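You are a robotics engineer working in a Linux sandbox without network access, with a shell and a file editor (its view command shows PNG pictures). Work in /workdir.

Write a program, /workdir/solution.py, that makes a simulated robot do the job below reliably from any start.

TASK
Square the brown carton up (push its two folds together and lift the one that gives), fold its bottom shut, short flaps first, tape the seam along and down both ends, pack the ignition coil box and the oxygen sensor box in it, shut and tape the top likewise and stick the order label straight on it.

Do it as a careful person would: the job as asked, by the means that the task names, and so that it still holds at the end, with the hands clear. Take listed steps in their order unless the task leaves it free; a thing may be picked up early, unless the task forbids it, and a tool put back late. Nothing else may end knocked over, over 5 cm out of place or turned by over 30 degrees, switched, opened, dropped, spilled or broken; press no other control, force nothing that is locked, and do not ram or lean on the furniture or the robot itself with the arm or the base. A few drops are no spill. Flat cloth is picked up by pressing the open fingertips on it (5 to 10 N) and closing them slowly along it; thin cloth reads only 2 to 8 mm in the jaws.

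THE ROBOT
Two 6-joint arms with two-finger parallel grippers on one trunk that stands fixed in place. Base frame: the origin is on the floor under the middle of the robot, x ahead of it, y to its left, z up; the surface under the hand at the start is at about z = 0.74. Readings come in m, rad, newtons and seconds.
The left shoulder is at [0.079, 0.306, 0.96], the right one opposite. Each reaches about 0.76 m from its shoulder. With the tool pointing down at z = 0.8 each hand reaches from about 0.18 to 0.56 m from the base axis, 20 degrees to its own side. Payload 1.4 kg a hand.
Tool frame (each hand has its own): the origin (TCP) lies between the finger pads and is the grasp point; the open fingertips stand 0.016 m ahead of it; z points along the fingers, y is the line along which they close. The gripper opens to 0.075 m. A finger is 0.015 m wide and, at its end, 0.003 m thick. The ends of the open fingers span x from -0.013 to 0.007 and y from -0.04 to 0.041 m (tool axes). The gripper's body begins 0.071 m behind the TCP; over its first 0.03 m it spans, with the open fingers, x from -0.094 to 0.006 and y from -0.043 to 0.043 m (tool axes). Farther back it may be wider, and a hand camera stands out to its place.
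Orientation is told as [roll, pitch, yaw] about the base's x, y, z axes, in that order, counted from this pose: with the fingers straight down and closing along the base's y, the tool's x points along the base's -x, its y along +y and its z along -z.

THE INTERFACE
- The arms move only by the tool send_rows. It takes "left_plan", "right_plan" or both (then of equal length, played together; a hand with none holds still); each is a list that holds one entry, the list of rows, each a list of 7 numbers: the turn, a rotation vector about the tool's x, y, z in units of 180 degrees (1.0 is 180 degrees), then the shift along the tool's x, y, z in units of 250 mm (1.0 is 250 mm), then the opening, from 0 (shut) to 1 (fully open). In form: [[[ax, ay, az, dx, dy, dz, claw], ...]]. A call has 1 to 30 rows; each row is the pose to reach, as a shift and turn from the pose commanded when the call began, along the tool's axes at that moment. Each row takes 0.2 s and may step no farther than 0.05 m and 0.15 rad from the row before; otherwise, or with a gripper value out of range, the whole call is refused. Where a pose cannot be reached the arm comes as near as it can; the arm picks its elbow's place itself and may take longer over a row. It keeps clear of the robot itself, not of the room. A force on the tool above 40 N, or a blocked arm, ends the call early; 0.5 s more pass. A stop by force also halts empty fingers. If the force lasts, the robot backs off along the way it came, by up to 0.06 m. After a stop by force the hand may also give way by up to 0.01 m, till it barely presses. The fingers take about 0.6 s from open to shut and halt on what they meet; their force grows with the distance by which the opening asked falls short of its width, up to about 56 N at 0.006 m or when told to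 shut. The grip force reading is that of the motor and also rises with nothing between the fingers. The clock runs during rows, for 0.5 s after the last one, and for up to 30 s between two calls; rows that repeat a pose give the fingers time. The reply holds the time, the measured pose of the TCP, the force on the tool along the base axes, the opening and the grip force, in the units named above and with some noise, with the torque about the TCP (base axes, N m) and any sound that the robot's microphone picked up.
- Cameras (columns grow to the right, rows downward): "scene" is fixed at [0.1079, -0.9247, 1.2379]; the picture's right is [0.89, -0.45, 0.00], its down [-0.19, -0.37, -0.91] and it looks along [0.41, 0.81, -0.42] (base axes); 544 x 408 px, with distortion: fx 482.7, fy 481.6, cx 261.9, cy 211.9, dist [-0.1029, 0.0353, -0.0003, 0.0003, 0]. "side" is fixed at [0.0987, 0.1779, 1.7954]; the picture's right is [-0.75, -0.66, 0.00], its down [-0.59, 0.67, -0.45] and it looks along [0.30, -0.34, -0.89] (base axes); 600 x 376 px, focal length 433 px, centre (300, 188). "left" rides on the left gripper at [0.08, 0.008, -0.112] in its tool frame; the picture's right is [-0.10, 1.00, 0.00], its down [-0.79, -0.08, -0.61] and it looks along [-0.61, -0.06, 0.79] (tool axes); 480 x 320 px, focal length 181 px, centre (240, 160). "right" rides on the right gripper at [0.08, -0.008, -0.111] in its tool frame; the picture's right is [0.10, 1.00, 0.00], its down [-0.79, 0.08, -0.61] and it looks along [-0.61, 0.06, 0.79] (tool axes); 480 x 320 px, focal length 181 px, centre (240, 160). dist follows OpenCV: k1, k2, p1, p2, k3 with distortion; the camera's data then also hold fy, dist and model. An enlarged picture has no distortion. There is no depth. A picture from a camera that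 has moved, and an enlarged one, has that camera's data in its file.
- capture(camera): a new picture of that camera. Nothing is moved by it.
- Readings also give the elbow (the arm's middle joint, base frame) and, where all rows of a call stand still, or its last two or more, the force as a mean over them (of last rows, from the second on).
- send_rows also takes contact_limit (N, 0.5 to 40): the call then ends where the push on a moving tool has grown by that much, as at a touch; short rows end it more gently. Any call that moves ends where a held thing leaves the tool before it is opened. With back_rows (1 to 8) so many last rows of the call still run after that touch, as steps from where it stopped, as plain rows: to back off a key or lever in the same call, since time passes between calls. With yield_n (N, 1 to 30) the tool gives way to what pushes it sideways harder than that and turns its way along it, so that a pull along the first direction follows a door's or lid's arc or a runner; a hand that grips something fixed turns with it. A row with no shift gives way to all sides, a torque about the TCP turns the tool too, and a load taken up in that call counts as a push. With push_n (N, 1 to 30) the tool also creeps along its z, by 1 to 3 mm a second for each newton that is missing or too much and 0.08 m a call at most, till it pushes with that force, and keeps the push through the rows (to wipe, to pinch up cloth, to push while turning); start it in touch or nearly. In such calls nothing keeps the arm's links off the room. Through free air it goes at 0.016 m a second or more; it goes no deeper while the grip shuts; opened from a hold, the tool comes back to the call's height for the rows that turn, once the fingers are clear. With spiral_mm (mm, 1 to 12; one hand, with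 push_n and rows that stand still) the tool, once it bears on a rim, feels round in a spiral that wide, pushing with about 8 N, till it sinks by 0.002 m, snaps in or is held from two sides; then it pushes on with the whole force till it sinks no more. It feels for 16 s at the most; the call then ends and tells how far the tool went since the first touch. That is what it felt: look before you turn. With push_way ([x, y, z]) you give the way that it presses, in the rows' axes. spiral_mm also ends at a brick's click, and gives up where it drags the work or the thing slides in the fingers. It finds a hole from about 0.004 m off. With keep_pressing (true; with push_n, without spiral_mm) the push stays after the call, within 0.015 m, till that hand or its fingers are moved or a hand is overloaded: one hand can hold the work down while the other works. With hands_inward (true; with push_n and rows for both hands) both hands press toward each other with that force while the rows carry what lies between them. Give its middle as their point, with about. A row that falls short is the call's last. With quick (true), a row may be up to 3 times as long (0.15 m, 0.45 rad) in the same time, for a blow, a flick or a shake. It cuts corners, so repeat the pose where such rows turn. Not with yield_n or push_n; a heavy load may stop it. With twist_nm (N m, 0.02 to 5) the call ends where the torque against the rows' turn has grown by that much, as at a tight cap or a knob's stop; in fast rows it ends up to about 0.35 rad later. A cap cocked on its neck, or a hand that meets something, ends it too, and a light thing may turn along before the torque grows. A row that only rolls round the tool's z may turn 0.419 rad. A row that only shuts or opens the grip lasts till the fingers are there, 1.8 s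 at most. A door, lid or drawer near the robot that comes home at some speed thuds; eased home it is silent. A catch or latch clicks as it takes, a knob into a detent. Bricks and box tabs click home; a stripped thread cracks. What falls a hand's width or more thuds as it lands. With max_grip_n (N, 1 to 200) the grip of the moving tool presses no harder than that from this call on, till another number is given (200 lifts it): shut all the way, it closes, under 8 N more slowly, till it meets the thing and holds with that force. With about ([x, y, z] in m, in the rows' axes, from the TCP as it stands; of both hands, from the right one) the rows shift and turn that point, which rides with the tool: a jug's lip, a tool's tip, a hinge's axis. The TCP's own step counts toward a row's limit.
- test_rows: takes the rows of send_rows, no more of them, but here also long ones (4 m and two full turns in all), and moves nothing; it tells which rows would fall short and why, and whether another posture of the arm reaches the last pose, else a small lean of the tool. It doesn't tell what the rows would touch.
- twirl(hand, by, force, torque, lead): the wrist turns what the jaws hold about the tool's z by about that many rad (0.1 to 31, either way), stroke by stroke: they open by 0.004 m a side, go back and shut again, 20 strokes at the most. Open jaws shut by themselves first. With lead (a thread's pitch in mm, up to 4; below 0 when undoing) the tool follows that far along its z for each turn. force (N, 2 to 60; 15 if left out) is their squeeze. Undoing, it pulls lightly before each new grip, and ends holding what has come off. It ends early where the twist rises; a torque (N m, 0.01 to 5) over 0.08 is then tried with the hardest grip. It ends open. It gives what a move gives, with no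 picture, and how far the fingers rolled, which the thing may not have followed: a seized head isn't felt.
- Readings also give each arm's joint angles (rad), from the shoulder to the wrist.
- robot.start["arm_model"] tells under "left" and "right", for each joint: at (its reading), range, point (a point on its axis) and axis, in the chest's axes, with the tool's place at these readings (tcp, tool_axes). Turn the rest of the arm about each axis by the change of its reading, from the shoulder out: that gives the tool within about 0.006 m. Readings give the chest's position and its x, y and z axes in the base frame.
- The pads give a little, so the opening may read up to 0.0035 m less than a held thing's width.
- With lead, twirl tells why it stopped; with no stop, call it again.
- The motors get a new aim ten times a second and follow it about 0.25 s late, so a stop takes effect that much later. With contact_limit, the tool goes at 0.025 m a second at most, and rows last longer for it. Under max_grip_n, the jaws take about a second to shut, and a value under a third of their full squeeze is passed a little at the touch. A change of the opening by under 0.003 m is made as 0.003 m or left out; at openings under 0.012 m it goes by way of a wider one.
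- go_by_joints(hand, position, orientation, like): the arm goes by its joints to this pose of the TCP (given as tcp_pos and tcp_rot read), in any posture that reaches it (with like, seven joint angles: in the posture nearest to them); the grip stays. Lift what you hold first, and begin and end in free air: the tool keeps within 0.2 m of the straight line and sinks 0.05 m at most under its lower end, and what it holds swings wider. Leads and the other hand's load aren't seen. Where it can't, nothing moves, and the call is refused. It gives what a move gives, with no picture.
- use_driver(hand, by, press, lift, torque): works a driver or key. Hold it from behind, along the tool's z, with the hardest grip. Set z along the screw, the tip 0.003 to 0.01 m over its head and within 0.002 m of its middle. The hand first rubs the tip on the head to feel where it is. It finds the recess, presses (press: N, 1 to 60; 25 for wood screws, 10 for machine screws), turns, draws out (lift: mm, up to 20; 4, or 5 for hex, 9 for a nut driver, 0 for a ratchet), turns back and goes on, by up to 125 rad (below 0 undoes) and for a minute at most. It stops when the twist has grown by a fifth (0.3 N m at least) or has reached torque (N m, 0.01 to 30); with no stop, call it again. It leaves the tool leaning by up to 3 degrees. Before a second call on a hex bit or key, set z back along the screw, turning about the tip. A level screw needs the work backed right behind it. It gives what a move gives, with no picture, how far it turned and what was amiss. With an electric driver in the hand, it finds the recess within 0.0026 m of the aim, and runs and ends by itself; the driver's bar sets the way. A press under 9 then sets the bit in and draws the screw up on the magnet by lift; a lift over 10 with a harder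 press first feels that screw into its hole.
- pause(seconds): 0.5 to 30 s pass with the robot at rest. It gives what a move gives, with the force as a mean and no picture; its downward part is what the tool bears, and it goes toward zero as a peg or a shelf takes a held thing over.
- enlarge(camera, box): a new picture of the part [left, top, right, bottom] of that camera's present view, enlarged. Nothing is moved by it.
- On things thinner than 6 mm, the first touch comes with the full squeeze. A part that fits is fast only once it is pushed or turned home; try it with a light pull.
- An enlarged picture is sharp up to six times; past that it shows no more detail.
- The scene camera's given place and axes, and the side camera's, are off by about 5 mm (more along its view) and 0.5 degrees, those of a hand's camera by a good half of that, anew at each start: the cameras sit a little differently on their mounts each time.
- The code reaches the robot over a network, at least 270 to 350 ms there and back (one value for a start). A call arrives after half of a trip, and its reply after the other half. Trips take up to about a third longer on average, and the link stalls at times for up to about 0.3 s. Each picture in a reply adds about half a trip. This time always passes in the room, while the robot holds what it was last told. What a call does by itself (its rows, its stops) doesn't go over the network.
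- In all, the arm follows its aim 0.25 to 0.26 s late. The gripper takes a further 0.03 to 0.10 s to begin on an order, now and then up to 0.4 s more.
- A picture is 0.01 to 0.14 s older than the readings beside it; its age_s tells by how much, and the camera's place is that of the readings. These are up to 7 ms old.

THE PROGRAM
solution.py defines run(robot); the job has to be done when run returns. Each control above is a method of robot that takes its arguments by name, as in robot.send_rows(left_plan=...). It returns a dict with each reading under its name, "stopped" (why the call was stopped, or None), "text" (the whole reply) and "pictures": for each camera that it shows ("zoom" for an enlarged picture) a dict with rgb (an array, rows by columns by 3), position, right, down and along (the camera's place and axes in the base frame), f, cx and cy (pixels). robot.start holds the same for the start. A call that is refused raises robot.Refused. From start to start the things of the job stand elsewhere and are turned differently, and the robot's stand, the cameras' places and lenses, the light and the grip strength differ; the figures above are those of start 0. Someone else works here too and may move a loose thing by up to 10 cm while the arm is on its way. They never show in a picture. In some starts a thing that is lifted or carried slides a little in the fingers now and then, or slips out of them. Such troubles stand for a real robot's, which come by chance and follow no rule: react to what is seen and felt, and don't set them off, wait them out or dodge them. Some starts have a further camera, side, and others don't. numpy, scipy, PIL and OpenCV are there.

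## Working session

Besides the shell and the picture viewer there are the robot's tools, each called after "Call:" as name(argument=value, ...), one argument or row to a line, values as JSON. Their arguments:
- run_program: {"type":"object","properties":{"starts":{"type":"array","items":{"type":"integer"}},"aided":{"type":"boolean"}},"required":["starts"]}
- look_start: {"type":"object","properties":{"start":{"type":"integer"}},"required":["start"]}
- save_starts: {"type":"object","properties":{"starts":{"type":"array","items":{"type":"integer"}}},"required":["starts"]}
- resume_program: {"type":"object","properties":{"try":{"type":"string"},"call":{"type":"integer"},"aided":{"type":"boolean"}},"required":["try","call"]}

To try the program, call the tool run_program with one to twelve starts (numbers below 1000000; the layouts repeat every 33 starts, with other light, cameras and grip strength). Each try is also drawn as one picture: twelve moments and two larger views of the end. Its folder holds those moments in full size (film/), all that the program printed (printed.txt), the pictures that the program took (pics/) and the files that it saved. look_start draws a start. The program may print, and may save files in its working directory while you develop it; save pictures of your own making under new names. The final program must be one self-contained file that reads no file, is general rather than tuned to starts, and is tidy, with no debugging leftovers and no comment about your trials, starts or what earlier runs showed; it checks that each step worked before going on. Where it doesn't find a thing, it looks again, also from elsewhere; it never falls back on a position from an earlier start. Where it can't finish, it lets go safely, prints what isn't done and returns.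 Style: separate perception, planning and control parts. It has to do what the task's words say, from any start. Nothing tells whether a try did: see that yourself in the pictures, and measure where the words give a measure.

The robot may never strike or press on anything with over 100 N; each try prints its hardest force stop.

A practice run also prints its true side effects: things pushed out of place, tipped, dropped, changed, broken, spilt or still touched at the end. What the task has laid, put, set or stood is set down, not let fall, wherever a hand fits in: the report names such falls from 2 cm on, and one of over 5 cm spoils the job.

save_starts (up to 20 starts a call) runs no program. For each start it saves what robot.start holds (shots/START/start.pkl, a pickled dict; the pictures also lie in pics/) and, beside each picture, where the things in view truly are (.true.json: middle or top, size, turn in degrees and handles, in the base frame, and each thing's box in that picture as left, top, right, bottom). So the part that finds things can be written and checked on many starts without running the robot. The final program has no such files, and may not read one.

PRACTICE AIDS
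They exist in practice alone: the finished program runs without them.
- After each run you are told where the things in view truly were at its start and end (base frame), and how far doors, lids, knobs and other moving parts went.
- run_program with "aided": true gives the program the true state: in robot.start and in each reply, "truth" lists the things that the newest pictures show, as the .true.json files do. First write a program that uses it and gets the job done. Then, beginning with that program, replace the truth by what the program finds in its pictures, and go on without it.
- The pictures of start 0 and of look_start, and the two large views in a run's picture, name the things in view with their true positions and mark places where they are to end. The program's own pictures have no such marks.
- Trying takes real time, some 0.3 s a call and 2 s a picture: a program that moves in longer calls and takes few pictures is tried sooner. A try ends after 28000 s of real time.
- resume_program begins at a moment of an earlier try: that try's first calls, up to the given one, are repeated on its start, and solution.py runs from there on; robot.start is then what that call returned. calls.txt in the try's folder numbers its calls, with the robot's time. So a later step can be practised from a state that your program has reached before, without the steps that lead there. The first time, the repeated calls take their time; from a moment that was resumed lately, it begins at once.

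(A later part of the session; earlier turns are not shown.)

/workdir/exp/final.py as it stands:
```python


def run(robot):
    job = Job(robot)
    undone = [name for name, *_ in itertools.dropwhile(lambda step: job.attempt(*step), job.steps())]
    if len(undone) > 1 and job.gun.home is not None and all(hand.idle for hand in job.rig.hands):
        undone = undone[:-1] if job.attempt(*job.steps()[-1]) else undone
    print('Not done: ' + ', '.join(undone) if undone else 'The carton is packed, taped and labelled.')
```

```bash
cd /workdir && ls runs | tail -30; ls -la runs/080* 2>/dev/null | head -40; cat tools/build.sh; cat exp/dev.py
```

```text
076_start249
076_start250
076_start251
076_start252
076_start253
076_start254
076_start255
077_start256
077_start257
077_start258
077_start259
077_start261
077_start262
077_start263
077_start264
077_start265
078_start261
079_start245
080_start266
080_start268
080_start272
080_start277
080_start282
080_start288
080_start290
080_start292
080_start294
080_start298
080_start327
080_start360
runs/080_start266:
total 16
drwxr-xr-x   2 agent agent  4096 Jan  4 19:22 .
drwxr-xr-x 212 agent agent 12288 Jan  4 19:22 ..

runs/080_start268:
total 16
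drwxr-xr-x   2 agent agent  4096 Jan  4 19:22 .
drwxr-xr-x 212 agent agent 12288 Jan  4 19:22 ..

runs/080_start272:
total 16
drwxr-xr-x   2 agent agent  4096 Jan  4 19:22 .
drwxr-xr-x 212 agent agent 12288 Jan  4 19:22 ..

runs/080_start277:
total 16
drwxr-xr-x   2 agent agent  4096 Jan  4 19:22 .
drwxr-xr-x 212 agent agent 12288 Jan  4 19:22 ..

runs/080_start282:
total 16
drwxr-xr-x   2 agent agent  4096 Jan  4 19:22 .
drwxr-xr-x 212 agent agent 12288 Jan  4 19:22 ..

runs/080_start288:
total 16
drwxr-xr-x   2 agent agent  4096 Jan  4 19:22 .
drwxr-xr-x 212 agent agent 12288 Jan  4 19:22 ..

runs/080_start290:
total 16
drwxr-xr-x   2 agent agent  4096 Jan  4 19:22 .
drwxr-xr-x 212 agent agent 12288 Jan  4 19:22 ..

runs/080_start292:
total 16
drwxr-xr-x   2 agent agent  4096 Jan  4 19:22 .
drwxr-xr-x 212 agent agent 12288 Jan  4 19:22 ..

#!/bin/bash
# build.sh 'python config lines' [exp file]
cd /workdir; (cat src/*.py exp/dev.py; [ -n "$2" ] && cat exp/$2.py; echo "$1") > solution.py; python3 -m py_compile solution.py


import os, time, pickle, json, traceback, io, sys
np.set_printoptions(precision=3, suppress=True, linewidth=200)
TRUTH = {}; DEV = dict(t=0, calls=0, look=0, seen=set())
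def log(*a):
    with open('log.txt', 'a') as f: print(*a, file=f)
def mm(v): return '[%s]' % ' '.join('%.0f' % (1000 * x) for x in v)
def dg(v): return '[%s]' % ' '.join('%.1f' % math.degrees(x) for x in v)
def note_truth(r):
    t = r.get('truth')
    if t is None: return
    DEV['seen'] = set()
    for x in (t['things'] if isinstance(t, dict) else t): TRUTH[x['name']] = dict(x, when=DEV['t']); DEV['seen'].add(x['name'])
class Proxy:
    def __init__(s, robot):
        s.robot, s.start, s.Refused = robot, robot.start, robot.Refused; note_truth(robot.start)
    def __getattr__(s, name):
        def call(**k):
            DEV['calls'] += 1
            if time.time() - BEGUN > LIMIT: raise RuntimeError('real time limit')
            try: r = getattr(s.robot, name)(**k)
            except s.Refused as e: log('   REFUSED', name, str(e)[:300]); raise
            DEV['t'] = r.get('time_s', DEV['t']); note_truth(r)
            if 'left_ft_force' in r: DEV['reply'] = {k: v for k, v in r.items() if k != 'pictures'}
            extra = [l for l in r['text'].split('\n') if l and not l.startswith(('left_', 'right_', 'chest', 'time_s', 'left joints', 'right joints', 'truth', 'stops so far'))]
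            if extra and name not in ('capture', 'enlarge'): log('   TEXT', name, str(extra)[:330])
            return r
        return call
class _P(pickle.Pickler):
    def persistent_id(s, o):
        if isinstance(o, Proxy): return 'robot'
        if isinstance(o, type) and globals().get(o.__name__) is o and o.__module__ == Proxy.__module__: return o.__name__
    def reducer_override(s, o):
        if isinstance(o, Picture):
            d = {k: v for k, v in vars(o).items() if k not in ('rgb', 'light', 'warm', 'green', 'maps', 'free')}
            return _Pic, (d, cv2.imencode('.jpg', o.rgb, [cv2.IMWRITE_JPEG_QUALITY, 96, cv2.IMWRITE_JPEG_SAMPLING_FACTOR, cv2.IMWRITE_JPEG_SAMPLING_FACTOR_444])[1], cv2.imencode('.png', (np.clip(o.free, 0, 9) * 1000).astype(np.uint16))[1])
        return NotImplemented
class _Pic:
    def __new__(cls, d, rgb, free):
        p = Picture(dict(rgb=cv2.imdecode(rgb, 1), right=X, down=Y, along=Z, position=Z, f=1, cx=0, cy=0), ''); vars(p).update(d)
        p.free = cv2.imdecode(free, -1).astype(np.float32) / 1000
        return p
def dump(o, f):
    with open(f, 'wb') as h: _P(h).dump(o)
def undump(f, robot=None):
    class U(pickle.Unpickler):
        def persistent_load(s, i): return robot if i == 'robot' else globals()[i]
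    return U(open(f, 'rb')).load()
def overlay(p, things, scale=1.5):
    im = p.rgb[:, :, ::-1].copy(); im = cv2.resize(im, None, fx=scale, fy=scale, interpolation=cv2.INTER_CUBIC)
    e = Edges(p, [x for t in things for x in t.parts], [T for t in things for T in t.poses(t.state)])
    for u, o in zip(e.U, e.outline): cv2.circle(im, tuple(np.round(((u + .5) * scale - .5) * 16).astype(int)), 18, (0, 0, 255) if o else (255, 255, 0), -1, cv2.LINE_AA, 4)
    return im
def fresh(n): return TRUTH.get(n) if n in TRUTH and DEV['t'] - TRUTH[n]['when'] < 3 else None
def flaps_truth(end=''):
    s = ''
    for n in ['left wall'] + ['%s %s flap' % (a, e) for e in ('bottom', 'top') for a in ('front', 'right', 'back', 'left')]:
        t = fresh('brown carton ' + n)
        if t and abs(t['now']) > 1.5 and (end in n or 'wall' in n): s += ' %s=%.0f' % (''.join(w[0] for w in n.split()[:2]), t['now'])
    return s
def true_roller(h):
    g, c = fresh('red tape gun'), TRUTH.get('brown carton')
    if not (g and c): return ''
    top = DEV['job'].carton.top; R = rot(Z, yaw_of(top) + wrap(rad(c['yaw'] + 90) - yaw_of(top), math.pi))
    mid = c['centre'] - R[:, 0] * 0.07675 * np.sign((c['centre'] - top[:3, 3]) @ R[:, 0]); mid[2] = top[2, 3]
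    G = (h.pose @ inv(h.grasp))[:3, :3]; a, b = G @ unit((-0.093, -0.0192, 0)), unit(np.subtract(g['handles'][0], g['centre']))
    return ' R' + mm((g['centre'] + from_rotvec(np.cross(a, b)) @ G @ (Gun.ROLLER * (1, 1, 0)) - mid) @ R)
def versus(t):
    s = '%s %s %s' % (t.name.split()[-2 if 'box' in t.name else -1], mm(t.state[:2]), dg(t.state[2:]))
    if isinstance(t, Held):
        d = inv(t.hand.grasp) @ t.seat; s = 'HELD slip %s %s' % (mm(d[:3, 3]), dg(rotvec(d[:3, :3])))
        if 'job' in DEV: s += ' roller %s%s' % (mm(apply(inv(DEV['job'].carton.top) @ t.poses(t.state)[0], Gun.ROLLER)), true_roller(t.hand))
    elif isinstance(t, Carton):
        P = t.poses(t.state); E = [min((T[:3, 3] - x['centre'] for T in P[:4]), key=np.linalg.norm) for x in map(fresh, ('brown carton', 'brown carton back wall', 'brown carton left wall', 'brown carton right wall')) if x]
        x = fresh('brown carton')
        if E: s += ' E%s' % mm(np.mean(E, 0))
        if x: s += ' %.0f t%s' % (wrap(math.degrees(t.state[2]) - x['yaw'] - 90, 180), x['tilt'])
        s += flaps_truth('top' if t.stance >= 2 else '')
    else:
        x = fresh({'tape gun': 'red tape gun'}.get(t.name, t.name))
        if x and t.name != 'leaflet': s += ' E%s %.0f t%s' % (mm(t.state[:2] - x['centre'][:2]), wrap(math.degrees(t.state[2]) - x['yaw'], 360 if isinstance(t, Gun) else 90), x['tilt'])
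    return s
def hooks():
    _match, _fit, _play, _travel = Eyes.match, fit, Rig.play, Rig.travel
    def fit2(things, spreads, pictures, doubt):
        r = _fit(things, spreads, pictures, doubt); DEV['fits'].append((r, list(pictures), r[0] @ np.linalg.solve(doubt, r[0])))
        if len(DEV['fits']) == 1:
            ims = [overlay(p, things) for p in pictures]; ims = [cv2.resize(im, (640, 427), interpolation=cv2.INTER_AREA) for im in ims]
            ims += [0 * ims[0]] * (-len(ims) % 3)
            cv2.imwrite('m%03d.jpg' % DEV['look'], np.vstack([np.hstack(ims[i:i + 3]) for i in range(0, len(ims), 3)]))
        return r
    globals()['fit'] = fit2
    def match(self, things, spreads, pictures, *a, **k):
        DEV['look'] += 1; DEV['fits'] = []; dump((things, spreads, pictures, self.calibration, dict(TRUTH)), 'm%03d.pkl' % DEV['look'])
        ok = _match(self, things, spreads, pictures, *a, **k)
        q = ' > '.join(' '.join('%s%d/%d' % (p.camera[:2], f, n) for p, f, n in zip(ps, *r[2].sum(1))) + ' x%.0f' % chi for r, ps, chi in DEV['fits'][:1] + DEV['fits'][1:][-1:])
        log('  m%d %s %s | %s' % (DEV['look'], 'ok' if ok else 'NO', ' ; '.join(versus(t) for t in things), q))
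        return ok
    Eyes.match = match
    def play(self, plans, **o):
        try: return _play(self, plans, **o)
        finally:
            f = [x for x in traceback.extract_stack() if x.name not in ('go', 'travel', 'play', 'move', 'grip', 'line_up', 'pinch')][-1]
            s = '    . %.0f c%d %s:%d' % (DEV['t'], DEV['calls'], f.name, f.lineno)
            for h in plans: s += ' |%s %s e%s F[%s] w%.1f' % (h.side[0], mm(h.point()), mm(h.point() - apply(h.aim.T, TIP)), ' '.join('%.0f' % v for v in DEV['reply'][h.side + '_ft_force']), h.width * 1000)
            if f.name == 'tape' and self.right in plans: s += true_roller(self.right)
            x = fresh('brown carton')
            log(s + (' C%s %.0f t%s' % (mm(x['centre']), x['yaw'], x['tilt']) if x else '') + flaps_truth('top' if DEV['job'].carton.stance >= 2 else ''))
    Rig.play = play
    _send = Rig.send
    def send(self, orders, **o):
        _send(self, orders, **o); names = [x.name for x in traceback.extract_stack()]
        with open('joints.pkl', 'ab') as f:
            for h, rows in orders.items():
                pickle.dump(dict(t=DEV['t'], side=h.side, names=names[-8:], rows=rows, q=h.q, wanted=h.wanted, lag=h.lag, trim=0 * h.lag, weight=h.kin.weight(h.q), load=h.load and h.load.name, F=DEV['reply'][h.side + '_ft_force'] + DEV['reply'][h.side + '_moment']), f)
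    Rig.send = send
def run(robot):
    robot = Proxy(robot); hooks(); t0 = time.time(); first = 0
    if RESUME:
        global STOP
        c = [(undump('/workdir/runs/%s/s%02d.pkl' % r[:2], robot), r) for r in RESUME]
        (job, dev), r = min(c, key=lambda c: abs(c[0][1]['t'] - robot.start['time_s'])); DEV.update(dev); first, STOP = r[1:]
        if first <= 20: job.label = None
        job.rig.read(robot.start); [job.rig.relax(h) for h in job.rig.hands]
    else: job = Job(robot)
    DEV['job'] = job
    for i, (name, f, *a) in list(enumerate(job.steps() + [('end', None)]))[first:]:
        dump((job, {k: DEV[k] for k in ('calls', 'look', 't')}), 's%02d.pkl' % i)
        log('STEP %d %s t=%.0f call=%d real=%.0f' % (i, name, DEV['t'], DEV['calls'], time.time() - t0))
        try:
            if i >= STOP or not f: extra(job); break
            if not RETRY: f(*a)
            elif not job.attempt(name, f, *a): log('GAVE UP'); break
        except Exception as e:
            log('FAILED', repr(e), [(x.name, x.lineno) for x in traceback.extract_tb(e.__traceback__)][1:]); break
RESUME, STOP, RETRY = None, 99, False
def extra(job): pass
_tc, _ai = tape_contrast, area_inside
def tape_contrast(carton, pictures):
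    c = _tc(carton, pictures); log('  TAPE', ' '.join('%.0f' % (100 * v) for v in c))
    return c if STRICT else c * 0 + 1
def area_inside(item, carton, pictures):
    a = _ai(item, carton, pictures); log('  INSIDE %s %.2f' % (item.name, a))
    return a if STRICT else 1
_feel = Taping.feel
def _f(self, hand, axis): log('  FEEL', mm(self.miss(hand))); _feel(self, hand, axis)
Taping.feel = _f
STRICT, BEGUN, LIMIT = True, time.time(), 2900
_print = print
def print(*a, **k):
    if 'file' not in k: log('PRINT', *a, [(x.name, x.lineno) for x in traceback.extract_tb(sys.exc_info()[2])][1:5])
    else: _print(*a, **k)
```

```bash
cd /workdir && cp solution.py old/solution_080.py && cp src/*.py old/src_080/ && tail -8 solution.py > exp/final.py && cat > tools/final.sh <<'E'
#!/bin/bash
cd /workdir; cat src/*.py exp/final.py > solution.py; python3 -m py_compile solution.py
E
chmod +x tools/final.sh; cat src/*.py exp/final.py | cmp - solution.py && echo same; cat src/f_job.py | head -330
```

```text
same


# ----------------------------------------------------------------------------------------------------------------------
# The job
# ----------------------------------------------------------------------------------------------------------------------


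def succeeds(name, action, *arguments):
    try:
        action(*arguments)
    except Setback as setback:
        print('Trying to %s: %s' % (name, setback))
        return False
    return True


class Job:
    """The steps of the job; each looks first, acts, and checks what came of it."""

    def __init__(self, robot):
        calibration = Calibration()
        self.rig = Rig(robot, calibration)
        self.eyes = Eyes(robot, self.rig.hands, calibration)
        self.left, self.right = self.rig.hands
        self.carton, self.gun, self.feeder, self.leaflet = Carton(), Gun(), Feeder(), Leaflet()
        self.items = [Item('ignition coil box', (0.15, 0.052, 0.045), 'blue', 2.5), Item('oxygen sensor box', (0.11, 0.045, 0.04), 'green', 1.2)]
        self.label = None
        self.on_table, self.patience = [], 24
        self.edge, self.flat_spot, self.spot = None, None, vec(0.42, -0.14)

    def steps(self):
        def closing(end):
            return [('fold the right %s flap' % end, self.fold_short, RIGHT), ('fold the left %s flap' % end, self.fold_short, LEFT),
                    ('fold the front %s flap' % end, self.fold_long, FRONT), ('fold the back %s flap' % end, self.fold_long, BACK),
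                    ('tape the ' + end, self.tape)]
        return [('find the things', self.survey), ('lay the gun ready', self.park_gun), ('make room', self.make_room),
                ('draw the carton near', self.slide_carton), ('square the carton up', self.square_up),
                ('stand it on end', self.stand_up, Carton.BOTTOM_UP), *closing('bottom'),
                ('lay the carton down', self.lay_down), ('stand it upright', self.stand_up, Carton.UPRIGHT),
                ('pack the first box', self.pack), ('pack the second box', self.pack),
                *closing('top'), ('lay the label on', self.lay_label), ('press the label down', self.press_label),
                ('put the gun back', self.return_gun)]

    def blocks(self, *without):
        return [block for thing in self.on_table if thing not in (*without, self.left.load, self.right.load) for block in thing.blocks()]

    def go(self, hand, *aims, step=0.008, within=1.0, **options):
        self.make_way(hand, aims)
        self.rig.move({hand: aims}, step, **options)
        if gap(hand.pose, hand.aim.T)[0] > within:
            raise Setback('something holds the %s hand back' % hand.side)

    def go_both(self, strokes, **options):
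        self.rig.move({hand: [eased(hand, aim) for aim in aims] for hand, aims in zip(self.rig.hands, strokes)}, **options)

    def travel(self, hand, aim):
        self.make_way(hand, [aim])
        self.rig.travel(hand, aim, self.blocks() + [BEYOND])

    def make_way(self, hand, aims):
        other = self.rig.other(hand)
        if other.idle and arms_gap((hand, aims), (other, [other.aim])) < 0.05:
            self.watch(other, aims)

    def watch(self, hand, other_aims=()):
        """Takes the hand out of the other's way, to where its camera sees the carton."""
        other = self.rig.other(hand)
        for aim in lookouts(hand, vec(*self.spot, TABLE + 0.1)):
            if arms_gap((hand, [aim]), (other, [other.aim, *other_aims])) > 0.08:
                break
        if max(gap(aim.T, hand.aim.T)) > 0.05:
            self.rig.travel(hand, aim, self.blocks())
        hand.idle = True

    def see(self, thing, *spread):
        pictures = self.eyes.pictures(thing, self.blocks(thing) if thing in self.on_table else [])
        if not self.eyes.locate(thing, thing.spread(*spread), pictures):
            raise Setback('the %s is not to be seen' % thing.name)
        return pictures

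    def confirm(self, thing, *spread):
        """A last look at a thing for which a hand stands ready."""
        before = thing.frame
        self.see(thing, *spread)
        if not near(before, thing.frame, 0.03, 14):
            raise Setback('the %s has moved' % thing.name)

    def line_up(self, hand, stroke, thing, *spread):
        """Goes to where stroke() begins, and plans it anew after a last look at the thing."""
        self.travel(hand, stroke()[0])
        self.confirm(thing, *spread)
        aims = stroke()
        if not near(aims[0].T, hand.aim.T, 0.06, 25):
            self.travel(hand, aims[0])
        return aims

    def check_grasp(self, hand, thing, *spread):
        """Sees the hand's load beside the thing, and notes how it now sits in the jaws."""
        held, before = Held(hand), hand.grasp
        pictures = [self.eyes.picture(camera, self.blocks(thing)) for camera in self.eyes.first]
        if not self.eyes.match([thing, held], [thing.spread(*spread)], pictures):
            raise Setback('the %s is not to be seen beside the %s' % (held.name, thing.name))
        hand.grasp = held.seat
        if not near(before, hand.grasp, 0.012, 8):
            raise Setback('the %s has slid in the jaws' % held.name)

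    def look_round(self, things):
        """Looks over the table from ever more sides until these things are found."""
        def found(thing):
            if thing in self.on_table:
                return self.eyes.locate(thing, thing.spread(0.01, 0.08, *thing.play), pictures)
            return self.eyes.find(thing, pictures)
        pictures = []
        for count, views in enumerate(VIEWS):
            for hand, eye, target in zip(self.rig.hands, views[::2], views[1::2]):
                self.rig.travel(hand, viewpoint(hand, vec(*eye, 1.18), vec(*target, TABLE)), self.blocks() + [Block(np.eye(4), (0, -1, 0), (1, 1, 0.85))])
                hand.idle = True
            pictures = pictures[-4:] + [self.eyes.picture(camera) for camera in self.eyes.first]
            things = [thing for thing in things if not (count and found(thing))]
            if not things:
                return pictures
        raise Setback('the %s is not to be seen' % things[0].name)

    def let_go(self, hand):
        """Sets the hand's load down where it lay, or draws the hand back from what it touches."""
        if hand.load and hand.width > hand.load.width / 2 > hand.aim.width:
            self.go(hand, above(hand, hand.pose, max(0.05, min(0.15, 0.98 - hand.point()[2]))))
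            self.put(hand, hand.load.frame)
        elif hand.point()[2] < 1.02 and not hand.idle:
            hand.load = None
            self.go(hand, Aim(hand.pose))
            self.rig.grip(hand, min(OPEN, hand.width + 0.02))
            self.go(hand, above(hand, shifted(hand.aim.T, -0.06 * hand.aim.T[:3, 2]), 0.015))
        hand.load = None

    def recover(self):
        """Both hands stop pushing, let go and withdraw, and everything is looked for anew."""
        hands = self.rig.hands
        succeeds('stop pushing', self.rig.slacken)
        for action in (self.let_go, self.watch, self.rig.relax):
            waiting = hands
            for _ in range(3):
                waiting = [hand for hand in waiting if not succeeds('withdraw', action, hand)]
        if any(hand.load or not hand.idle for hand in hands):
            return False
        succeeds('look round', self.look_round, [thing for thing in self.on_table if not (thing is self.feeder and self.label)])
        return True

    def attempt(self, name, step, *arguments):
        for _ in range(7):
            if succeeds(name, step, *arguments):
                return True
            self.patience -= 1
            if not self.recover() or self.patience < 0:
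                break
        return False

    def survey(self):
        things = [self.carton, *self.items, self.feeder, self.gun, self.leaflet]
        for hand in self.rig.hands:
            self.rig.relax(hand)
        pictures = self.look_round(things)
        self.eyes.match(things, [thing.spread(0.005, 0.03) for thing in things], pictures)
        self.on_table, self.edge = things, table_edge(pictures, things)
        self.choose_spot()

    def choose_spot(self):
        """Where the carton is worked on: well on the table, and with room for the left hand beside the feeder."""
        def room(place):
            q = self.left.kin.ik(Squaring(place).left(0, out=0.015).T)[0]
            return min(0.01, clearance(self.left.kin, q, hand_balls(0), self.feeder.blocks(), floor=0)[0])
        depth = np.clip(0.1 - apply(inv(self.edge), (0, -0.15, TABLE))[0], 0.415, 0.445)
        self.spot = vec(depth, -0.14 - (depth - 0.415))
        self.flat_spot = max((flat_pose(min(depth, 0.43) - back, y, 0) for back in (0, 0.015) for y in (-0.2, -0.21, -0.22, -0.23)), key=room)

    def seize(self, hand, thing, grasp):
        """Grips the thing where it is seen to lie from just above."""
        self.travel(hand, above(hand, thing.frame @ grasp, 0.09, width=OPEN))
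        self.confirm(thing, 0.008, 0.06)
        T = thing.frame @ grasp
        self.go(hand, above(hand, T, 0.045), Aim(T, bears=0), step=0.015, within=0.016, contact_limit=18)
        self.rig.grip(hand, 0, thing.squeeze)
        if not 0.75 < hand.width / thing.width < 1.2:
            raise Setback('the %s is not in the jaws' % thing.name)
        thing.note_home()
        return T

    def take(self, hand, thing, grasp):
        T = self.seize(hand, thing, grasp)
        hand.load, hand.grasp = thing, grasp
        self.go(hand, above(hand, T, 0.008), above(hand, T, 0.03), step=0.012)

    def release(self, hand, width):
        self.rig.grip(hand, width)
        hand.load = None

    def put(self, hand, place):
        T, thing = place @ hand.grasp, hand.load
        self.travel(hand, above(hand, T, 0.03))
        self.go(hand, above(hand, T, 0.004), above(hand, T, -0.002, bears=0), within=0.025)
        thing.put(place)
        self.leave(hand, T)

    def leave(self, hand, T):
        self.release(hand, OPEN)
        self.go(hand, above(hand, backed_off(T), 0), above(hand, backed_off(T), 0.04), step=0.02)

    def carry(self, thing, hands, places):
        """Takes the thing to one of the places(); where no hand can, it is first drawn nearer."""
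        for _ in range(4):
            plan = plan_carry(thing, hands, places(), self.blocks(thing))
            if plan:
                hand, grasp, place = plan
                self.watch(self.rig.other(hand))
                self.take(hand, thing, grasp)
                self.put(hand, place)
                return self.confirm(thing, 0.008, 0.06)
            self.draw_near(thing, hands)
        raise Setback('no hand can carry the %s' % thing.name)

    def see_moved(self, hand, thing, change):
        thing.put(thing.frame @ change)
        self.travel(hand, overlook(hand, thing))
        self.see(thing, 0.015, 0.15)

    def push(self, hand, thing, stroke):
        self.watch(self.rig.other(hand))
        aims = self.line_up(hand, stroke, thing, 0.008, 0.06)
        thing.note_home()
        self.go(hand, *aims, step=0.01)

    def slide(self, hand, thing, shift, spots):
        def stroke():
            strokes = (dragging(hand, thing.frame, shifted(thing.frame, shift), spot, thing.weight) for spot in spots)
            return reachable(hand, strokes, 0.04, self.blocks(thing))
        self.push(hand, thing, stroke)

    def draw_near(self, thing, hands):
        """Drags the thing by one end, or slides it under a fingertip; a box that lies too far for that is hooked."""
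        def hooking_stroke():
            return reachable(hand, (hooking(hand, thing, end, camera) for end in thing.ends for camera in (1, -1)), 0.04, blocks, 0)
        hands, blocks = sorted(hands, key=lambda hand: np.linalg.norm(thing.frame[:3, 3] - hand.kin.base)), self.blocks(thing)
        hand, grasp, shift = plan_drag(thing, hands, blocks, self.edge) or (hands[0], None, None)
        inward = (hand.kin.base - thing.frame[:3, 3]) * (1, 1, 0)
        if grasp is not None:
            self.watch(self.rig.other(hand))
            self.go(hand, Aim(shifted(self.seize(hand, thing, grasp), shift)))
            self.leave(hand, hand.aim.T)
        elif thing is not self.gun and np.linalg.norm(inward) > 0.47:
            self.push(hand, thing, hooking_stroke)
            shift = thing.frame[:3, 1] * math.copysign(0.028, thing.frame[:3, 1] @ inward)
        else:
            shift = plan_slide(thing, hands, blocks, self.edge)
            if shift is None:
                raise Setback('the %s is hemmed in' % thing.name)
            self.slide(hand, thing, shift, thing.tops)
        self.see_moved(hand, thing, pose(np.eye(3), shift @ thing.frame[:3, :3]))

    def gun_grasp(self):
        return grasp_at(Gun.HANDLE, 15)

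    def gun_ready(self, place, room):
        T = place @ self.gun_grasp()
        return self.right.margin([Aim(shifted(T, Z * 0.04), 5 * Z)]) > room and can_grasp(self.right, T, self.blocks(self.gun))

    def gun_places(self):
        """Places out of the carton's way, where the gun can be gripped with the camera toward its nose."""
        places = [np.r_[(x, y) - (rot(Z, rad(yaw)) @ Gun.ROLL)[:2], rad(yaw)]
                  for x in np.arange(0.42, 0.53, 0.02) for y in np.arange(-0.69, -0.58, 0.02) for yaw in (25, 35, 45)]
        places.sort(key=lambda p: np.linalg.norm((p - self.gun.state[:3]) * (1, 1, 0.1)))
        return (T for T in free_places(self.gun, places, self.blocks(self.gun), self.edge) if self.gun_ready(T, 0.15))

    def park_gun(self):
        self.carry(self.gun, [self.right], self.gun_places)

    def topple_gun(self):
        """Tips the gun from the edge of its roll onto its plate, or the other way if only that has room."""
        gun = self.gun
        blocked = [not list(free_places(gun, [gun.state[:3] + side * 0.065 * gun.frame[:3, 1]], self.blocks(gun), self.edge)) for side in (-1, 1)]
        side = 1 if blocked == [True, False] else -1
        self.slide(self.right, gun, side * 0.055 * gun.frame[:3, 1], gun.tops + side * 0.014 * Y)
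        turn = rot(X, -side * math.pi / 2)
        self.see_moved(self.right, gun, pose(turn, Gun.ROLL + side * 0.085 * Y - turn @ (*Gun.ROLL[:2], 0.055)))

    def right_gun(self):
        """Rolls a fallen gun from upside down onto its edge, and topples it from there."""
        def places(yaws=(60, -120)):
            spots = itertools.product((0.46, 0.42, 0.5), (-0.56, -0.6, -0.52), np.radians(yaws))
            return free_places(gun, spots, self.blocks(gun), self.edge)

        def rolled_places():
            return (place @ gun.rolled(gun.ON_NOSE) @ inv(gun.rolled(gun.state[3:])) for place in places(range(0, -360, -15)))
        gun, hands = self.gun, [self.right]
        for _ in range(6):
            if gun.quarter_turns == 0:
                return
            if gun.quarter_turns == 1:
                self.topple_gun()
            else:
                self.carry(gun, hands, rolled_places if plan_carry(gun, hands, rolled_places(), self.blocks(gun)) else places)
        raise Setback('the tape gun does not lie on its plate')

    def return_gun(self):
        home = self.gun.home[:3]
        inward = unit(self.right.kin.base[:2] - home[:2])
        places = [flat_pose(*home + (*inward * shift, rad(turn))) for shift, turn in ((0, 0), (0.015, 0), (0.015, -10), (0.025, -17), (0.035, -21))]
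        self.right_gun()
        if not near(self.gun.frame, places[0], 0.03, 14):
            self.carry(self.gun, [self.right], lambda: places)
        self.watch(self.right)

    def work_place(self, stance):
        return flat_pose(self.spot[0], -0.215, rad(12)) if stance == Carton.UPRIGHT else flat_pose(*self.spot, rad(20))

    def places_near(self, item, blocks):
        places = np.array(list(itertools.product(np.arange(0.26, 0.65, 0.02), np.arange(-0.44, 0.37, 0.02), np.radians(range(-180, 180, 15)))))
        change = np.c_[places[:, :2] - item.state[:2], 0.05 * wrap(places[:, 2] - item.state[2])]
        return free_places(item, places[np.argsort(np.linalg.norm(change, axis=1))], self.blocks(item) + blocks, self.edge)

    def make_room(self):
        """Moves the items out of the way of the carton and of the hand at its left fold."""
        zones = [Block(self.flat_spot, (-0.15, -0.3, 0), (0.15, 0.2, 0.1)), Block(self.flat_spot, (-0.1, 0, 0), (0.1, 0.27, 0.1))]
        for item in sorted(self.items, key=lambda item: -item.state[1]):
            if min(zone.distance(apply(item.frame, item.balls[:, :3])).min() for zone in zones) < 0.03:
                self.carry(item, self.rig.hands, lambda: self.places_near(item, zones))

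    def slide_carton(self):
        goal = self.flat_spot
        for _ in range(4):
            if near(self.carton.frame, goal, 0.02, 6):
```

```bash
cd /workdir && cat src/e_control.py src/d_plan.py
```

```text
# ----------------------------------------------------------------------------------------------------------------------
# Control
# ----------------------------------------------------------------------------------------------------------------------


class Hand:
    """One arm: its readings, its last order, and the order that an aim calls for."""
    STIFFNESS = vec(80, 80, 80, 10, 10, 10)
    FRICTION = np.radians((0.18, 0.6, 0.38, 0.3, 0.32, 0.26))

    def __init__(self, side, start, calibration):
        self.side, self.calibration = side, calibration
        self.kin = Kinematics(start['arm_model'][side], vec(*start['chest position']))
        self.load, self.grasp, self.idle = None, None, True
        self.lag = np.zeros(6)
        self.read(start)
        self.ordered = self.wanted = self.q
        self.aim = Aim(self.pose, width=self.width)

    def read(self, reply):
        self.q = self.kin.ik(pose(from_rpy(reply[self.side + '_tcp_rot']), reply[self.side + '_tcp_pos']))[0]
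        self.width = reply[self.side + '_gripper_width']

    @property
    def torque(self):
        """What bends the joints: the arm's weight, and whatever holds the motors back from their order."""
        return self.kin.weight(self.q) - self.STIFFNESS * (self.ordered - self.lag - self.q)

    @property
    def pose(self):
        true = self.q + self.calibration.joint_errors(self.side, self.torque)
        return shifted(self.kin.fk(true), self.calibration.base_error(self.side))

    def point(self, at=TIP):
        return apply(self.pose, at)

    def balls(self):
        balls = hand_balls(max(self.width, self.aim.width))
        return np.vstack([balls, moved_balls(inv(self.grasp), self.load.balls)]) if self.load else balls

    def posture(self, aim):
        """The readings that go with an aim, the order that brings them about, and its distances from the limits."""
        T = shifted(aim.T, -self.calibration.base_error(self.side))
        q = self.kin.ik(T)[0]
        wrench = aim.wrench
        if self.load:
            wrench = wrench + Aim(aim.T, Z * self.load.weight * aim.bears, apply(inv(self.grasp), self.load.middle)).wrench
        effort = wrench @ self.kin.jacobian(q)
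        reading = q - self.calibration.joint_errors(self.side, self.kin.weight(q) - effort)
        order = reading + effort / self.STIFFNESS
        return reading, order, np.minimum(self.kin.margins(order), self.kin.margins(q) + 0.1) - 10 * gap(self.kin.fk(q), T)[0]

    def margin(self, aims):
        return min(self.posture(aim)[2].min() for aim in aims)


class Rig:
    """Turns aims into rows."""

    def __init__(self, robot, calibration):
        self.robot = robot
        self.hands = self.left, self.right = [Hand(side, robot.start, calibration) for side in ('left', 'right')]

    def read(self, reply):
        for hand in self.hands:
            hand.read(reply)
        return reply

    def other(self, hand):
        return self.left if hand is self.right else self.right

    def pause(self, seconds):
        self.read(self.robot.pause(seconds=seconds))

    def relax(self, hand):
        """Orders the arm to where it is, so that its order is known."""
        q, T = hand.q, hand.kin.fk(hand.q)
        with contextlib.suppress(self.robot.Refused):
            self.read(self.robot.go_by_joints(hand=hand.side, position=T[:3, 3].tolist(), orientation=to_rpy(T[:3, :3]).tolist(),
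                                              like=np.insert(q, 2, 0).tolist()))
            hand.ordered = q
        hand.wanted, hand.lag = hand.q, np.zeros(6)
        hand.aim = Aim(hand.pose, width=hand.aim.width, bears=0)

    def send(self, orders, **options):
        """orders: for each hand, up to 30 rows of six joint angles and the opening."""
        plans = {}
        for hand, rows in orders.items():
            steps = [inv(hand.kin.fk(hand.ordered)) @ hand.kin.fk(row[:6]) for row in rows]
            plans[hand.side + '_plan'] = [[np.r_[rotvec(D[:3, :3]) / math.pi, D[:3, 3] / 0.25, np.clip(row[6] / OPEN, 0, 1)].tolist()
                                           for D, row in zip(steps, rows)]]
        try:
            reply = self.read(self.robot.send_rows(**plans, **options))
        except self.robot.Refused as refusal:
            reply = {'stopped': str(refusal)}
        for hand, rows in orders.items():
            hand.ordered, hand.aim.width = rows[-1, :6], rows[-1, 6]
        if reply['stopped'] or 'approached as far as' in reply['text']:
            short = not all(near(hand.kin.fk(hand.q), hand.kin.fk(hand.ordered), 0.03, 10) for hand in orders)
            for hand in orders:
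                hand.ordered = hand.q if reply['stopped'] else hand.ordered
                self.relax(hand)
            if reply['stopped'] or short:
                raise Setback(reply['stopped'] or 'an arm fell short of its aim')

    def play(self, plans, **options):
        """plans: for each hand, equally many aims; rows are put in between where the steps are too long."""
        orders, sizes = {}, []
        for hand, aims in plans.items():
            rows, hand.idle = [np.r_[hand.ordered, hand.aim.width]], False
            for aim in aims:
                wanted, order, margins = hand.posture(aim)
                if margins.min() < -0.2:
                    raise Setback('a pose is out of the %s hand\'s reach' % hand.side)
                hand.lag, hand.wanted = np.clip(hand.lag + 2 * (wanted - hand.wanted), -hand.FRICTION, hand.FRICTION), wanted
                rows.append(np.r_[np.clip(order + hand.lag, *(hand.kin.range + (0.01, -0.01)).T), aim.width])
            poses = [hand.kin.fk(row[:6]) for row in rows]
            sizes.append([max(np.divide(gap(A, B), (0.047, 0.14))) for A, B in zip(poses, poses[1:])])
            orders[hand] = np.array(rows)
        ticks = np.r_[0, np.cumsum(np.floor(np.max(sizes, 0)) + 1)]
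        for part in np.array_split(np.arange(ticks[-1]) + 1, math.ceil(ticks[-1] / 30)):
            self.send({hand: np.column_stack([np.interp(part, ticks, c) for c in rows.T]) for hand, rows in orders.items()}, **options)
        for hand, aims in plans.items():
            hand.aim = aims[-1]

    def move(self, goals, step=0.008, rest=0, **options):
        """goals: for each hand, equally many aims that the hands pass together, at about step metres a row."""
        plans = {hand: [hand.aim] for hand in goals}
        for aims in zip(*goals.values()):
            count = 1
            for hand, aim in zip(goals, aims):
                last = plans[hand][-1]
                shift, turn = gap(*(hand.kin.fk(hand.posture(a)[1]) for a in (last, aim)))
                count = max(count, round(shift / step), round(turn / (0.05 + 2.5 * step)))
            for hand, aim in zip(goals, aims):
                plans[hand] += [plans[hand][-1].towards(aim, (k + 1) / count) for k in range(count)]
        self.play({hand: plan[1:] + plan[-1:] * rest for hand, plan in plans.items()}, **options)

    def slacken(self):
        goals = {hand: [Aim(hand.pose)] for hand in self.hands if not hand.idle}
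        if goals:
            self.move(goals)

    def grip(self, hand, width, squeeze=200):
        aim = hand.aim.towards(hand.aim, 1)
        aim.width = width
        self.play({hand: [aim] * (4 if squeeze == 200 else 8)}, max_grip_n=squeeze)

    def travel(self, hand, goal, blocks):
        """Goes round the blocks and the other arm to a goal in free air."""
        if goal.width is not None and not hand.load:
            hand.aim.width = goal.width
        goal = goal.but(width=hand.aim.width)
        other = self.other(hand)
        kin, balls, still = hand.kin, hand.balls(), arm_balls(other.kin, other.kin.ik(other.pose)[0][None], other.balls())
        way = route(kin, kin.ik(hand.aim.T)[0], kin.ik(goal.T)[0], lambda Q: clearance(kin, Q, balls, blocks, still))
        aims = [Aim(kin.fk(q), width=hand.aim.width) for q in paced(kin, way)]
        self.play({hand: aims + [goal] * 2})


# ----------------------------------------------------------------------------------------------------------------------
# Planning: ways, grasps and places
# ----------------------------------------------------------------------------------------------------------------------

FINGER_BALLS = 14


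def hand_balls(width):
    """Balls (x, y, z, radius) in the tool frame that cover the gripper and its camera."""
    finger = [(0.002, 0.001, 0.011, 0.006), (-0.006, 0.003, -0.004, 0.011), (-0.01, 0.007, -0.025, 0.016),
              (-0.03, 0.006, -0.025, 0.012), (-0.01, 0.012, -0.052, 0.02), (-0.048, 0.01, -0.048, 0.015),
              (-0.083, 0.01, -0.06, 0.015)]
    balls = [(x, s * (y + width / 2), z, r) for x, y, z, r in finger for s in (1, -1)]
    balls += [(x, y, -0.076, 0.016) for x in (-0.008, -0.044, -0.08) for y in (-0.03, 0, 0.03)]
    balls += [(-0.044, 0, -0.11, 0.033), (-0.044, 0, -0.166, 0.04), (0.01, 0, -0.123, 0.012), (0.045, 0, -0.123, 0.012),
              (0.085, 0, -0.123, 0.024)]
    return np.array(balls)


def arm_balls(kin, Q, balls):
    """Centres (postures x balls x 3) and radii of the balls that cover an arm and what it carries."""
    (shoulder, elbow, wrist, centre), R, tcp = kin.chain(Q)
    across = np.cross(Z, (shoulder - kin.base) / kin.offset)
    motor = np.cross(across, (wrist - centre) / kin.link)
    links = [elbow + (wrist - elbow) * s for s in (0, 0.25, 0.5, 0.75, 1)] + [(shoulder + elbow) / 2, centre + motor * 0.035, centre + motor * 0.072]
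    centres = np.concatenate([np.stack(links, 1), np.einsum('nij,mj->nmi', R, balls[:, :3]) + tcp[:, None]], 1)
    return centres, np.r_[0.055, 0.04, 0.04, 0.04, 0.045, 0.045, 0.035, 0.036, balls[:, 3]]


def clearance(kin, Q, balls, blocks, other=None, floor=TABLE):
    """For each posture, the least gap to the table, the trunk, the upper arm, the blocks and the other arm's balls."""
    P, r = arm_balls(kin, np.atleast_2d(Q), balls)
    gaps = [P[..., 2] - floor] + [b.distance(P) for b in TRUNK + list(blocks)]
    for s in (0.25, 0.5, 0.75, 1):
        upper = P[:, :1] * (1 - s) + kin.base * s
        gaps.append(np.linalg.norm(P - upper, axis=2) - 0.045 + (np.arange(len(r)) < 6))
    if other is not None:
        gaps.append((cdist(P.reshape(-1, 3), other[0][0]) - other[1]).min(1).reshape(P.shape[:2]))
    return (np.min(gaps, 0) - r).min(1)


def arms_gap(*sweeps):
    """The least gap between two arms, each given as a hand and the aims that it passes."""
    (P, r), (Q, s) = (arm_balls(hand.kin, [hand.kin.ik(aim.T)[0] for aim in aims], hand.balls()) for hand, aims in sweeps)
    return min((cdist(p, q) - r[:, None] - s).min() for p in P for q in Q)


def route(kin, q0, q1, room, margin=0.035):
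    """A short, smooth way between two postures that keeps the margin where it can; room(Q) gives the gaps."""
    s = (0.5 + 0.5 * np.sin(np.linspace(-1.2, 1.2, 31)) / math.sin(1.2))[:, None]
    line = q0 + (q1 - q0) * s
    ends = room(line[[0, -1]])
    want = np.minimum(margin, np.minimum(ends[0] + 0.15 * s, ends[1] + 0.15 * (1 - s)))[:, 0]
    if np.all(room(line) >= want - 0.003):
        return line
    low, high = np.minimum(kin.range[:, 0] + 0.06, line.min(0)), np.maximum(kin.range[:, 1] - 0.06, line.max(0))
    low[2] = min(0.75, line[:, 2].min())
    bumps = np.sin(math.pi * s * (1, 2, 3)) / (1, 2, 3)
    rng, best = np.random.default_rng(0), np.zeros((3, 6))
    for spread in (0.4, 0.3, 0.2, 0.15, 0.1, 0.07, 0.05):
        bends = best + rng.normal(size=(70, 3, 6)) * spread * rng.uniform(0, 1.5, (70, 1, 1))
        bends[0] = best
        Q = np.clip(line + bumps @ bends, low, high)
        short = np.maximum(0, want - room(Q.reshape(-1, 6)).reshape(len(Q), -1))
        tool = kin.chain(Q.reshape(-1, 6))[2].reshape(len(Q), -1, 3)
        cost = sum(np.linalg.norm(np.diff(path, axis=1), axis=2).sum(1) for path in (Q, 3 * tool)) + 20 * short.sum(1) + 150 * short.max(1)
        best, way = bends[cost.argmin()], Q[cost.argmin()]
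    return way


def paced(kin, way):
    """Postures along a way, a row apart, that slow down at both ends."""
    poses = [kin.fk(q) for q in way]
    rows = np.cumsum([0] + [max(np.divide(gap(A, B), (0.042, 0.125))) + 1e-6 for A, B in zip(poses, poses[1:])])
    steps = np.r_[0.5, np.ones(math.ceil(rows[-1] - 1)), 0.5]
    return np.column_stack([np.interp(np.cumsum(steps) / steps.sum() * rows[-1], rows, c) for c in way.T])


TIP, OPEN, NONE = vec(0.002, 0, 0.016), 0.075, np.zeros(3)


class Setback(Exception):
    """A step did not go as planned."""


class Aim:
    """A true pose of the tool, what it exerts there, its opening, and the share of its load that it bears."""

    def __init__(self, T, force=NONE, at=TIP, torque=NONE, width=None, bears=1.0):
        self.T, self.width, self.bears = T, width, bears
        self.wrench = np.r_[force, np.cross(T[:3, :3] @ at, force) + torque]

    def but(self, **changes):
        aim = Aim(self.T)
        vars(aim).update(vars(self), **changes)
        return aim

    def towards(self, goal, s):
        goal = goal.but(width=self.width) if goal.width is None else goal
        mixed = {name: getattr(self, name) * (1 - s) + getattr(goal, name) * s for name in ('wrench', 'width', 'bears')}
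        return self.but(T=blend(self.T, goal.T, s), **mixed)


def touch(F, axes, point, force=NONE, at=TIP, torque=NONE, **more):
    """The aim that puts a point of the tool at a place; the axes, the place and the forces are in the frame F."""
    return Aim(F @ pose(axes, point - axes @ at), F[:3, :3] @ force, at, F[:3, :3] @ torque, **more)


def reachable(hand, strokes, want=0.06, blocks=None, touching=FINGER_BALLS):
    """The first of these strokes that the hand can make with room to spare, else the one that comes nearest.

    With blocks given, all of the arm but the balls that may be touching has to stay clear of them.
    """
    tried = []
    for stroke in strokes:
        room = hand.margin(stroke) / want
        if blocks is not None and room > 0:
            gaps = clearance(hand.kin, [hand.kin.ik(aim.T)[0] for aim in stroke], hand_balls(0)[touching:], blocks)
            room = min(room, math.exp(gaps.min() / 0.015 - 1))
        tried.append((room, -len(tried), stroke))
        if room > 1:
            break
    if not tried:
        raise Setback('the %s hand has no way to do that' % hand.side)
    return max(tried)[2]


def eased(hand, aim, at=TIP):
    """The aim, leaned away from the shoulder as far as is needed to reach it."""
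    side, tried = np.cross(aim.T[:3, 3] - hand.kin.base, Z), []
    for angle in range(0, 60, 2):
        R = rot(side, rad(angle)) @ aim.T[:3, :3]
        leaned = aim.but(T=pose(R, apply(aim.T, at) - R @ at))
        tried.append((hand.posture(leaned)[2][:4].min(), -angle, leaned))
        if tried[-1][0] > 0.065:
            break
    return max(tried)[2]


def above(hand, T, height, **more):
    return eased(hand, Aim(shifted(T, Z * height), **more))


VIEWS = (((0.2, 0.22), (0.5, 0.1), (0.2, -0.42), (0.5, -0.42)), ((0.25, 0.05), (0.55, -0.1), (0.25, -0.5), (0.6, -0.3)),
         ((0.38, 0.3), (0.6, 0.1), (0.3, -0.25), (0.55, -0.2)), ((0.3, 0.1), (0.45, 0.25), (0.36, -0.55), (0.55, -0.55)))


def viewpoint(hand, eye, target):
    """The aim with which the hand's camera looks at the target past the fingertips, from as near the eye as it can."""
    def view(place):
        axes = tool_axes(target - place, hand.kin.base - target - Z) @ rot(Y, rad(15))
        return [touch(np.eye(4), axes, place, at=vec(0.08, 0, -0.112), width=OPEN)]
    shifts = sorted(itertools.product((0, -0.04, 0.04, -0.08, 0.08), repeat=3), key=np.linalg.norm)
    return reachable(hand, (view(eye + shift) for shift in shifts), 0.1)[0]


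def overlook(hand, thing):
    place = thing.frame[:3, 3]
    return viewpoint(hand, place + (hand.kin.base - place) * (0.4, 0.4, 0) + 0.42 * Z, place)


def lookouts(hand, target):
    """An aim from which the hand's camera sees the target, and the same swung ever farther to the hand's own side."""
    eye, way = (vec(0.3, 0.22, 1.16), Z) if hand.side == 'left' else (vec(0.25, -0.48, 1.16), -Z)
    aim, shoulder = viewpoint(hand, eye, target), hand.kin.base
    return [aim.but(T=pose(R, shoulder - R @ shoulder) @ aim.T) for R in (rot(way, turn) for turn in np.arange(0, 1.1, 0.15))]


def backed_off(T):
    return shifted(T, -0.045 * T[:3, 2])


def can_grasp(hand, T, blocks, room=0.006):
    """Whether the open hand fits at T; the robot guards its body by the ordered posture, so that has to be clear too."""
    q, margin = hand.kin.ik(T)
    balls, standing = hand_balls(OPEN), [block for block in blocks if block.T[2, 3] > TABLE + 0.01]
    return (margin > 0.05 and clearance(hand.kin, q, balls, standing, floor=TABLE + 0.006 - room)[0] > room
            and clearance(hand.kin, hand.posture(Aim(T))[1], balls, [], floor=0)[0] > room - 0.003
            and hand.margin([Aim(T, 3 * Z), Aim(shifted(T, 0.015 * Z), 3 * Z)]) > 0.03 and hand.margin([above(hand, backed_off(T), 0.04)]) > 0)


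def lies_on_table(thing, T, edge):
    return apply(inv(edge) @ T, thing.parts[0].corners)[:, 0].min() > 0.025


def free_places(thing, places, blocks, edge):
    """Those of the places (x, y, yaw) where the thing lies well on the table, and is lowered clear of the blocks."""
    for place in places:
        T = flat_pose(*place)
        P = apply(T, [thing.balls[:, :3], thing.balls[:, :3] + 0.05 * Z])
        if lies_on_table(thing, T, edge) and all((block.distance(P) - thing.balls[:, 3]).min() > 0.02 for block in blocks):
            yield T


LEANS = -10, 10, -25, -40, -52


def grasps(thing, hands, T, blocks, room=0.006):
    """The hands and grasps that fit the thing where it lies at T."""
    for lean, hand, turned in itertools.product(LEANS, hands, (True, False)):
        grasp = thing.grasp(thing.handle, lean, turned)
        if grasp is not None and can_grasp(hand, T @ grasp, blocks, room):
            yield hand, grasp


def plan_carry(thing, hands, places, blocks):
    """A hand, a grasp and one of the places, such that the hand can take the thing there; else None."""
    places = list(itertools.islice(places, 400))
    for hand, grasp in grasps(thing, hands, thing.frame, blocks):
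        for place in places:
            if can_grasp(hand, place @ grasp, blocks, 0.015):
                return hand, grasp, place


def plan_slide(thing, hands, blocks, edge):
    """The shift that slides the thing past the blocks to where a hand can grasp it, or to a corner of such a way; else None."""
    def room(start, end):
        P = apply(thing.frame, thing.balls[:, :3]) + np.linspace(start, end, 9)[:, None]
        return min((block.distance(P) - thing.balls[:, 3]).min() for block in blocks)

    def in_reach(shift):
        return all(any(grasps(thing, hands, shifted(thing.frame, d), blocks, 0.015)) for d in (shift, 0.75 * shift))
    shifts = sorted(grid(both(0.32), both(0.32), 0.02, 0).reshape(-1, 3), key=np.linalg.norm)[9:]
    shifts = [T[:3, 3] - thing.frame[:3, 3] for T in free_places(thing, thing.state[:3] + shifts, blocks, edge)]
    least = min(0, room(NONE, NONE) - 0.004)
    legs = [shift for shift in shifts if room(NONE, shift) >= least]
    corners = (leg for goal in itertools.islice(filter(in_reach, shifts), 30) for leg in legs if room(leg, goal) > 0.015)
    return next(itertools.chain(filter(in_reach, legs), corners), None)


def plan_drag(thing, hands, blocks, edge):
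    """A hand, a grasp and a shift that draw the thing nearer by one end, or else away from the trunk; else None."""
    def drags():
        for lean, hand, end in itertools.product(LEANS, hands, thing.ends):
            shift = thing.frame[:3, 0] * math.copysign(0.07, end[0])
            if unit(hand.kin.base - apply(thing.frame, end)) @ shift > 0.035:
                yield hand, grasp_at(vec(end[0] * 0.85, *thing.handle[1:]), lean, end[0] < 0), shift
        for tilt, lean, hand, turned in itertools.product((-18, 18, -28, 28), LEANS[:2], hands, (True, False)):
            if thing.state[0] < 0.3:
                yield hand, nudged(grasp_at(thing.handle, lean, turned), np.r_[NONE, X * rad(tilt)]), X * 0.04
    for hand, grasp, shift in drags():
        if lies_on_table(thing, shifted(thing.frame, shift), edge) and all(can_grasp(hand, shifted(thing.frame @ grasp, d), blocks) for d in (0, shift)):
            return hand, grasp, shift
```

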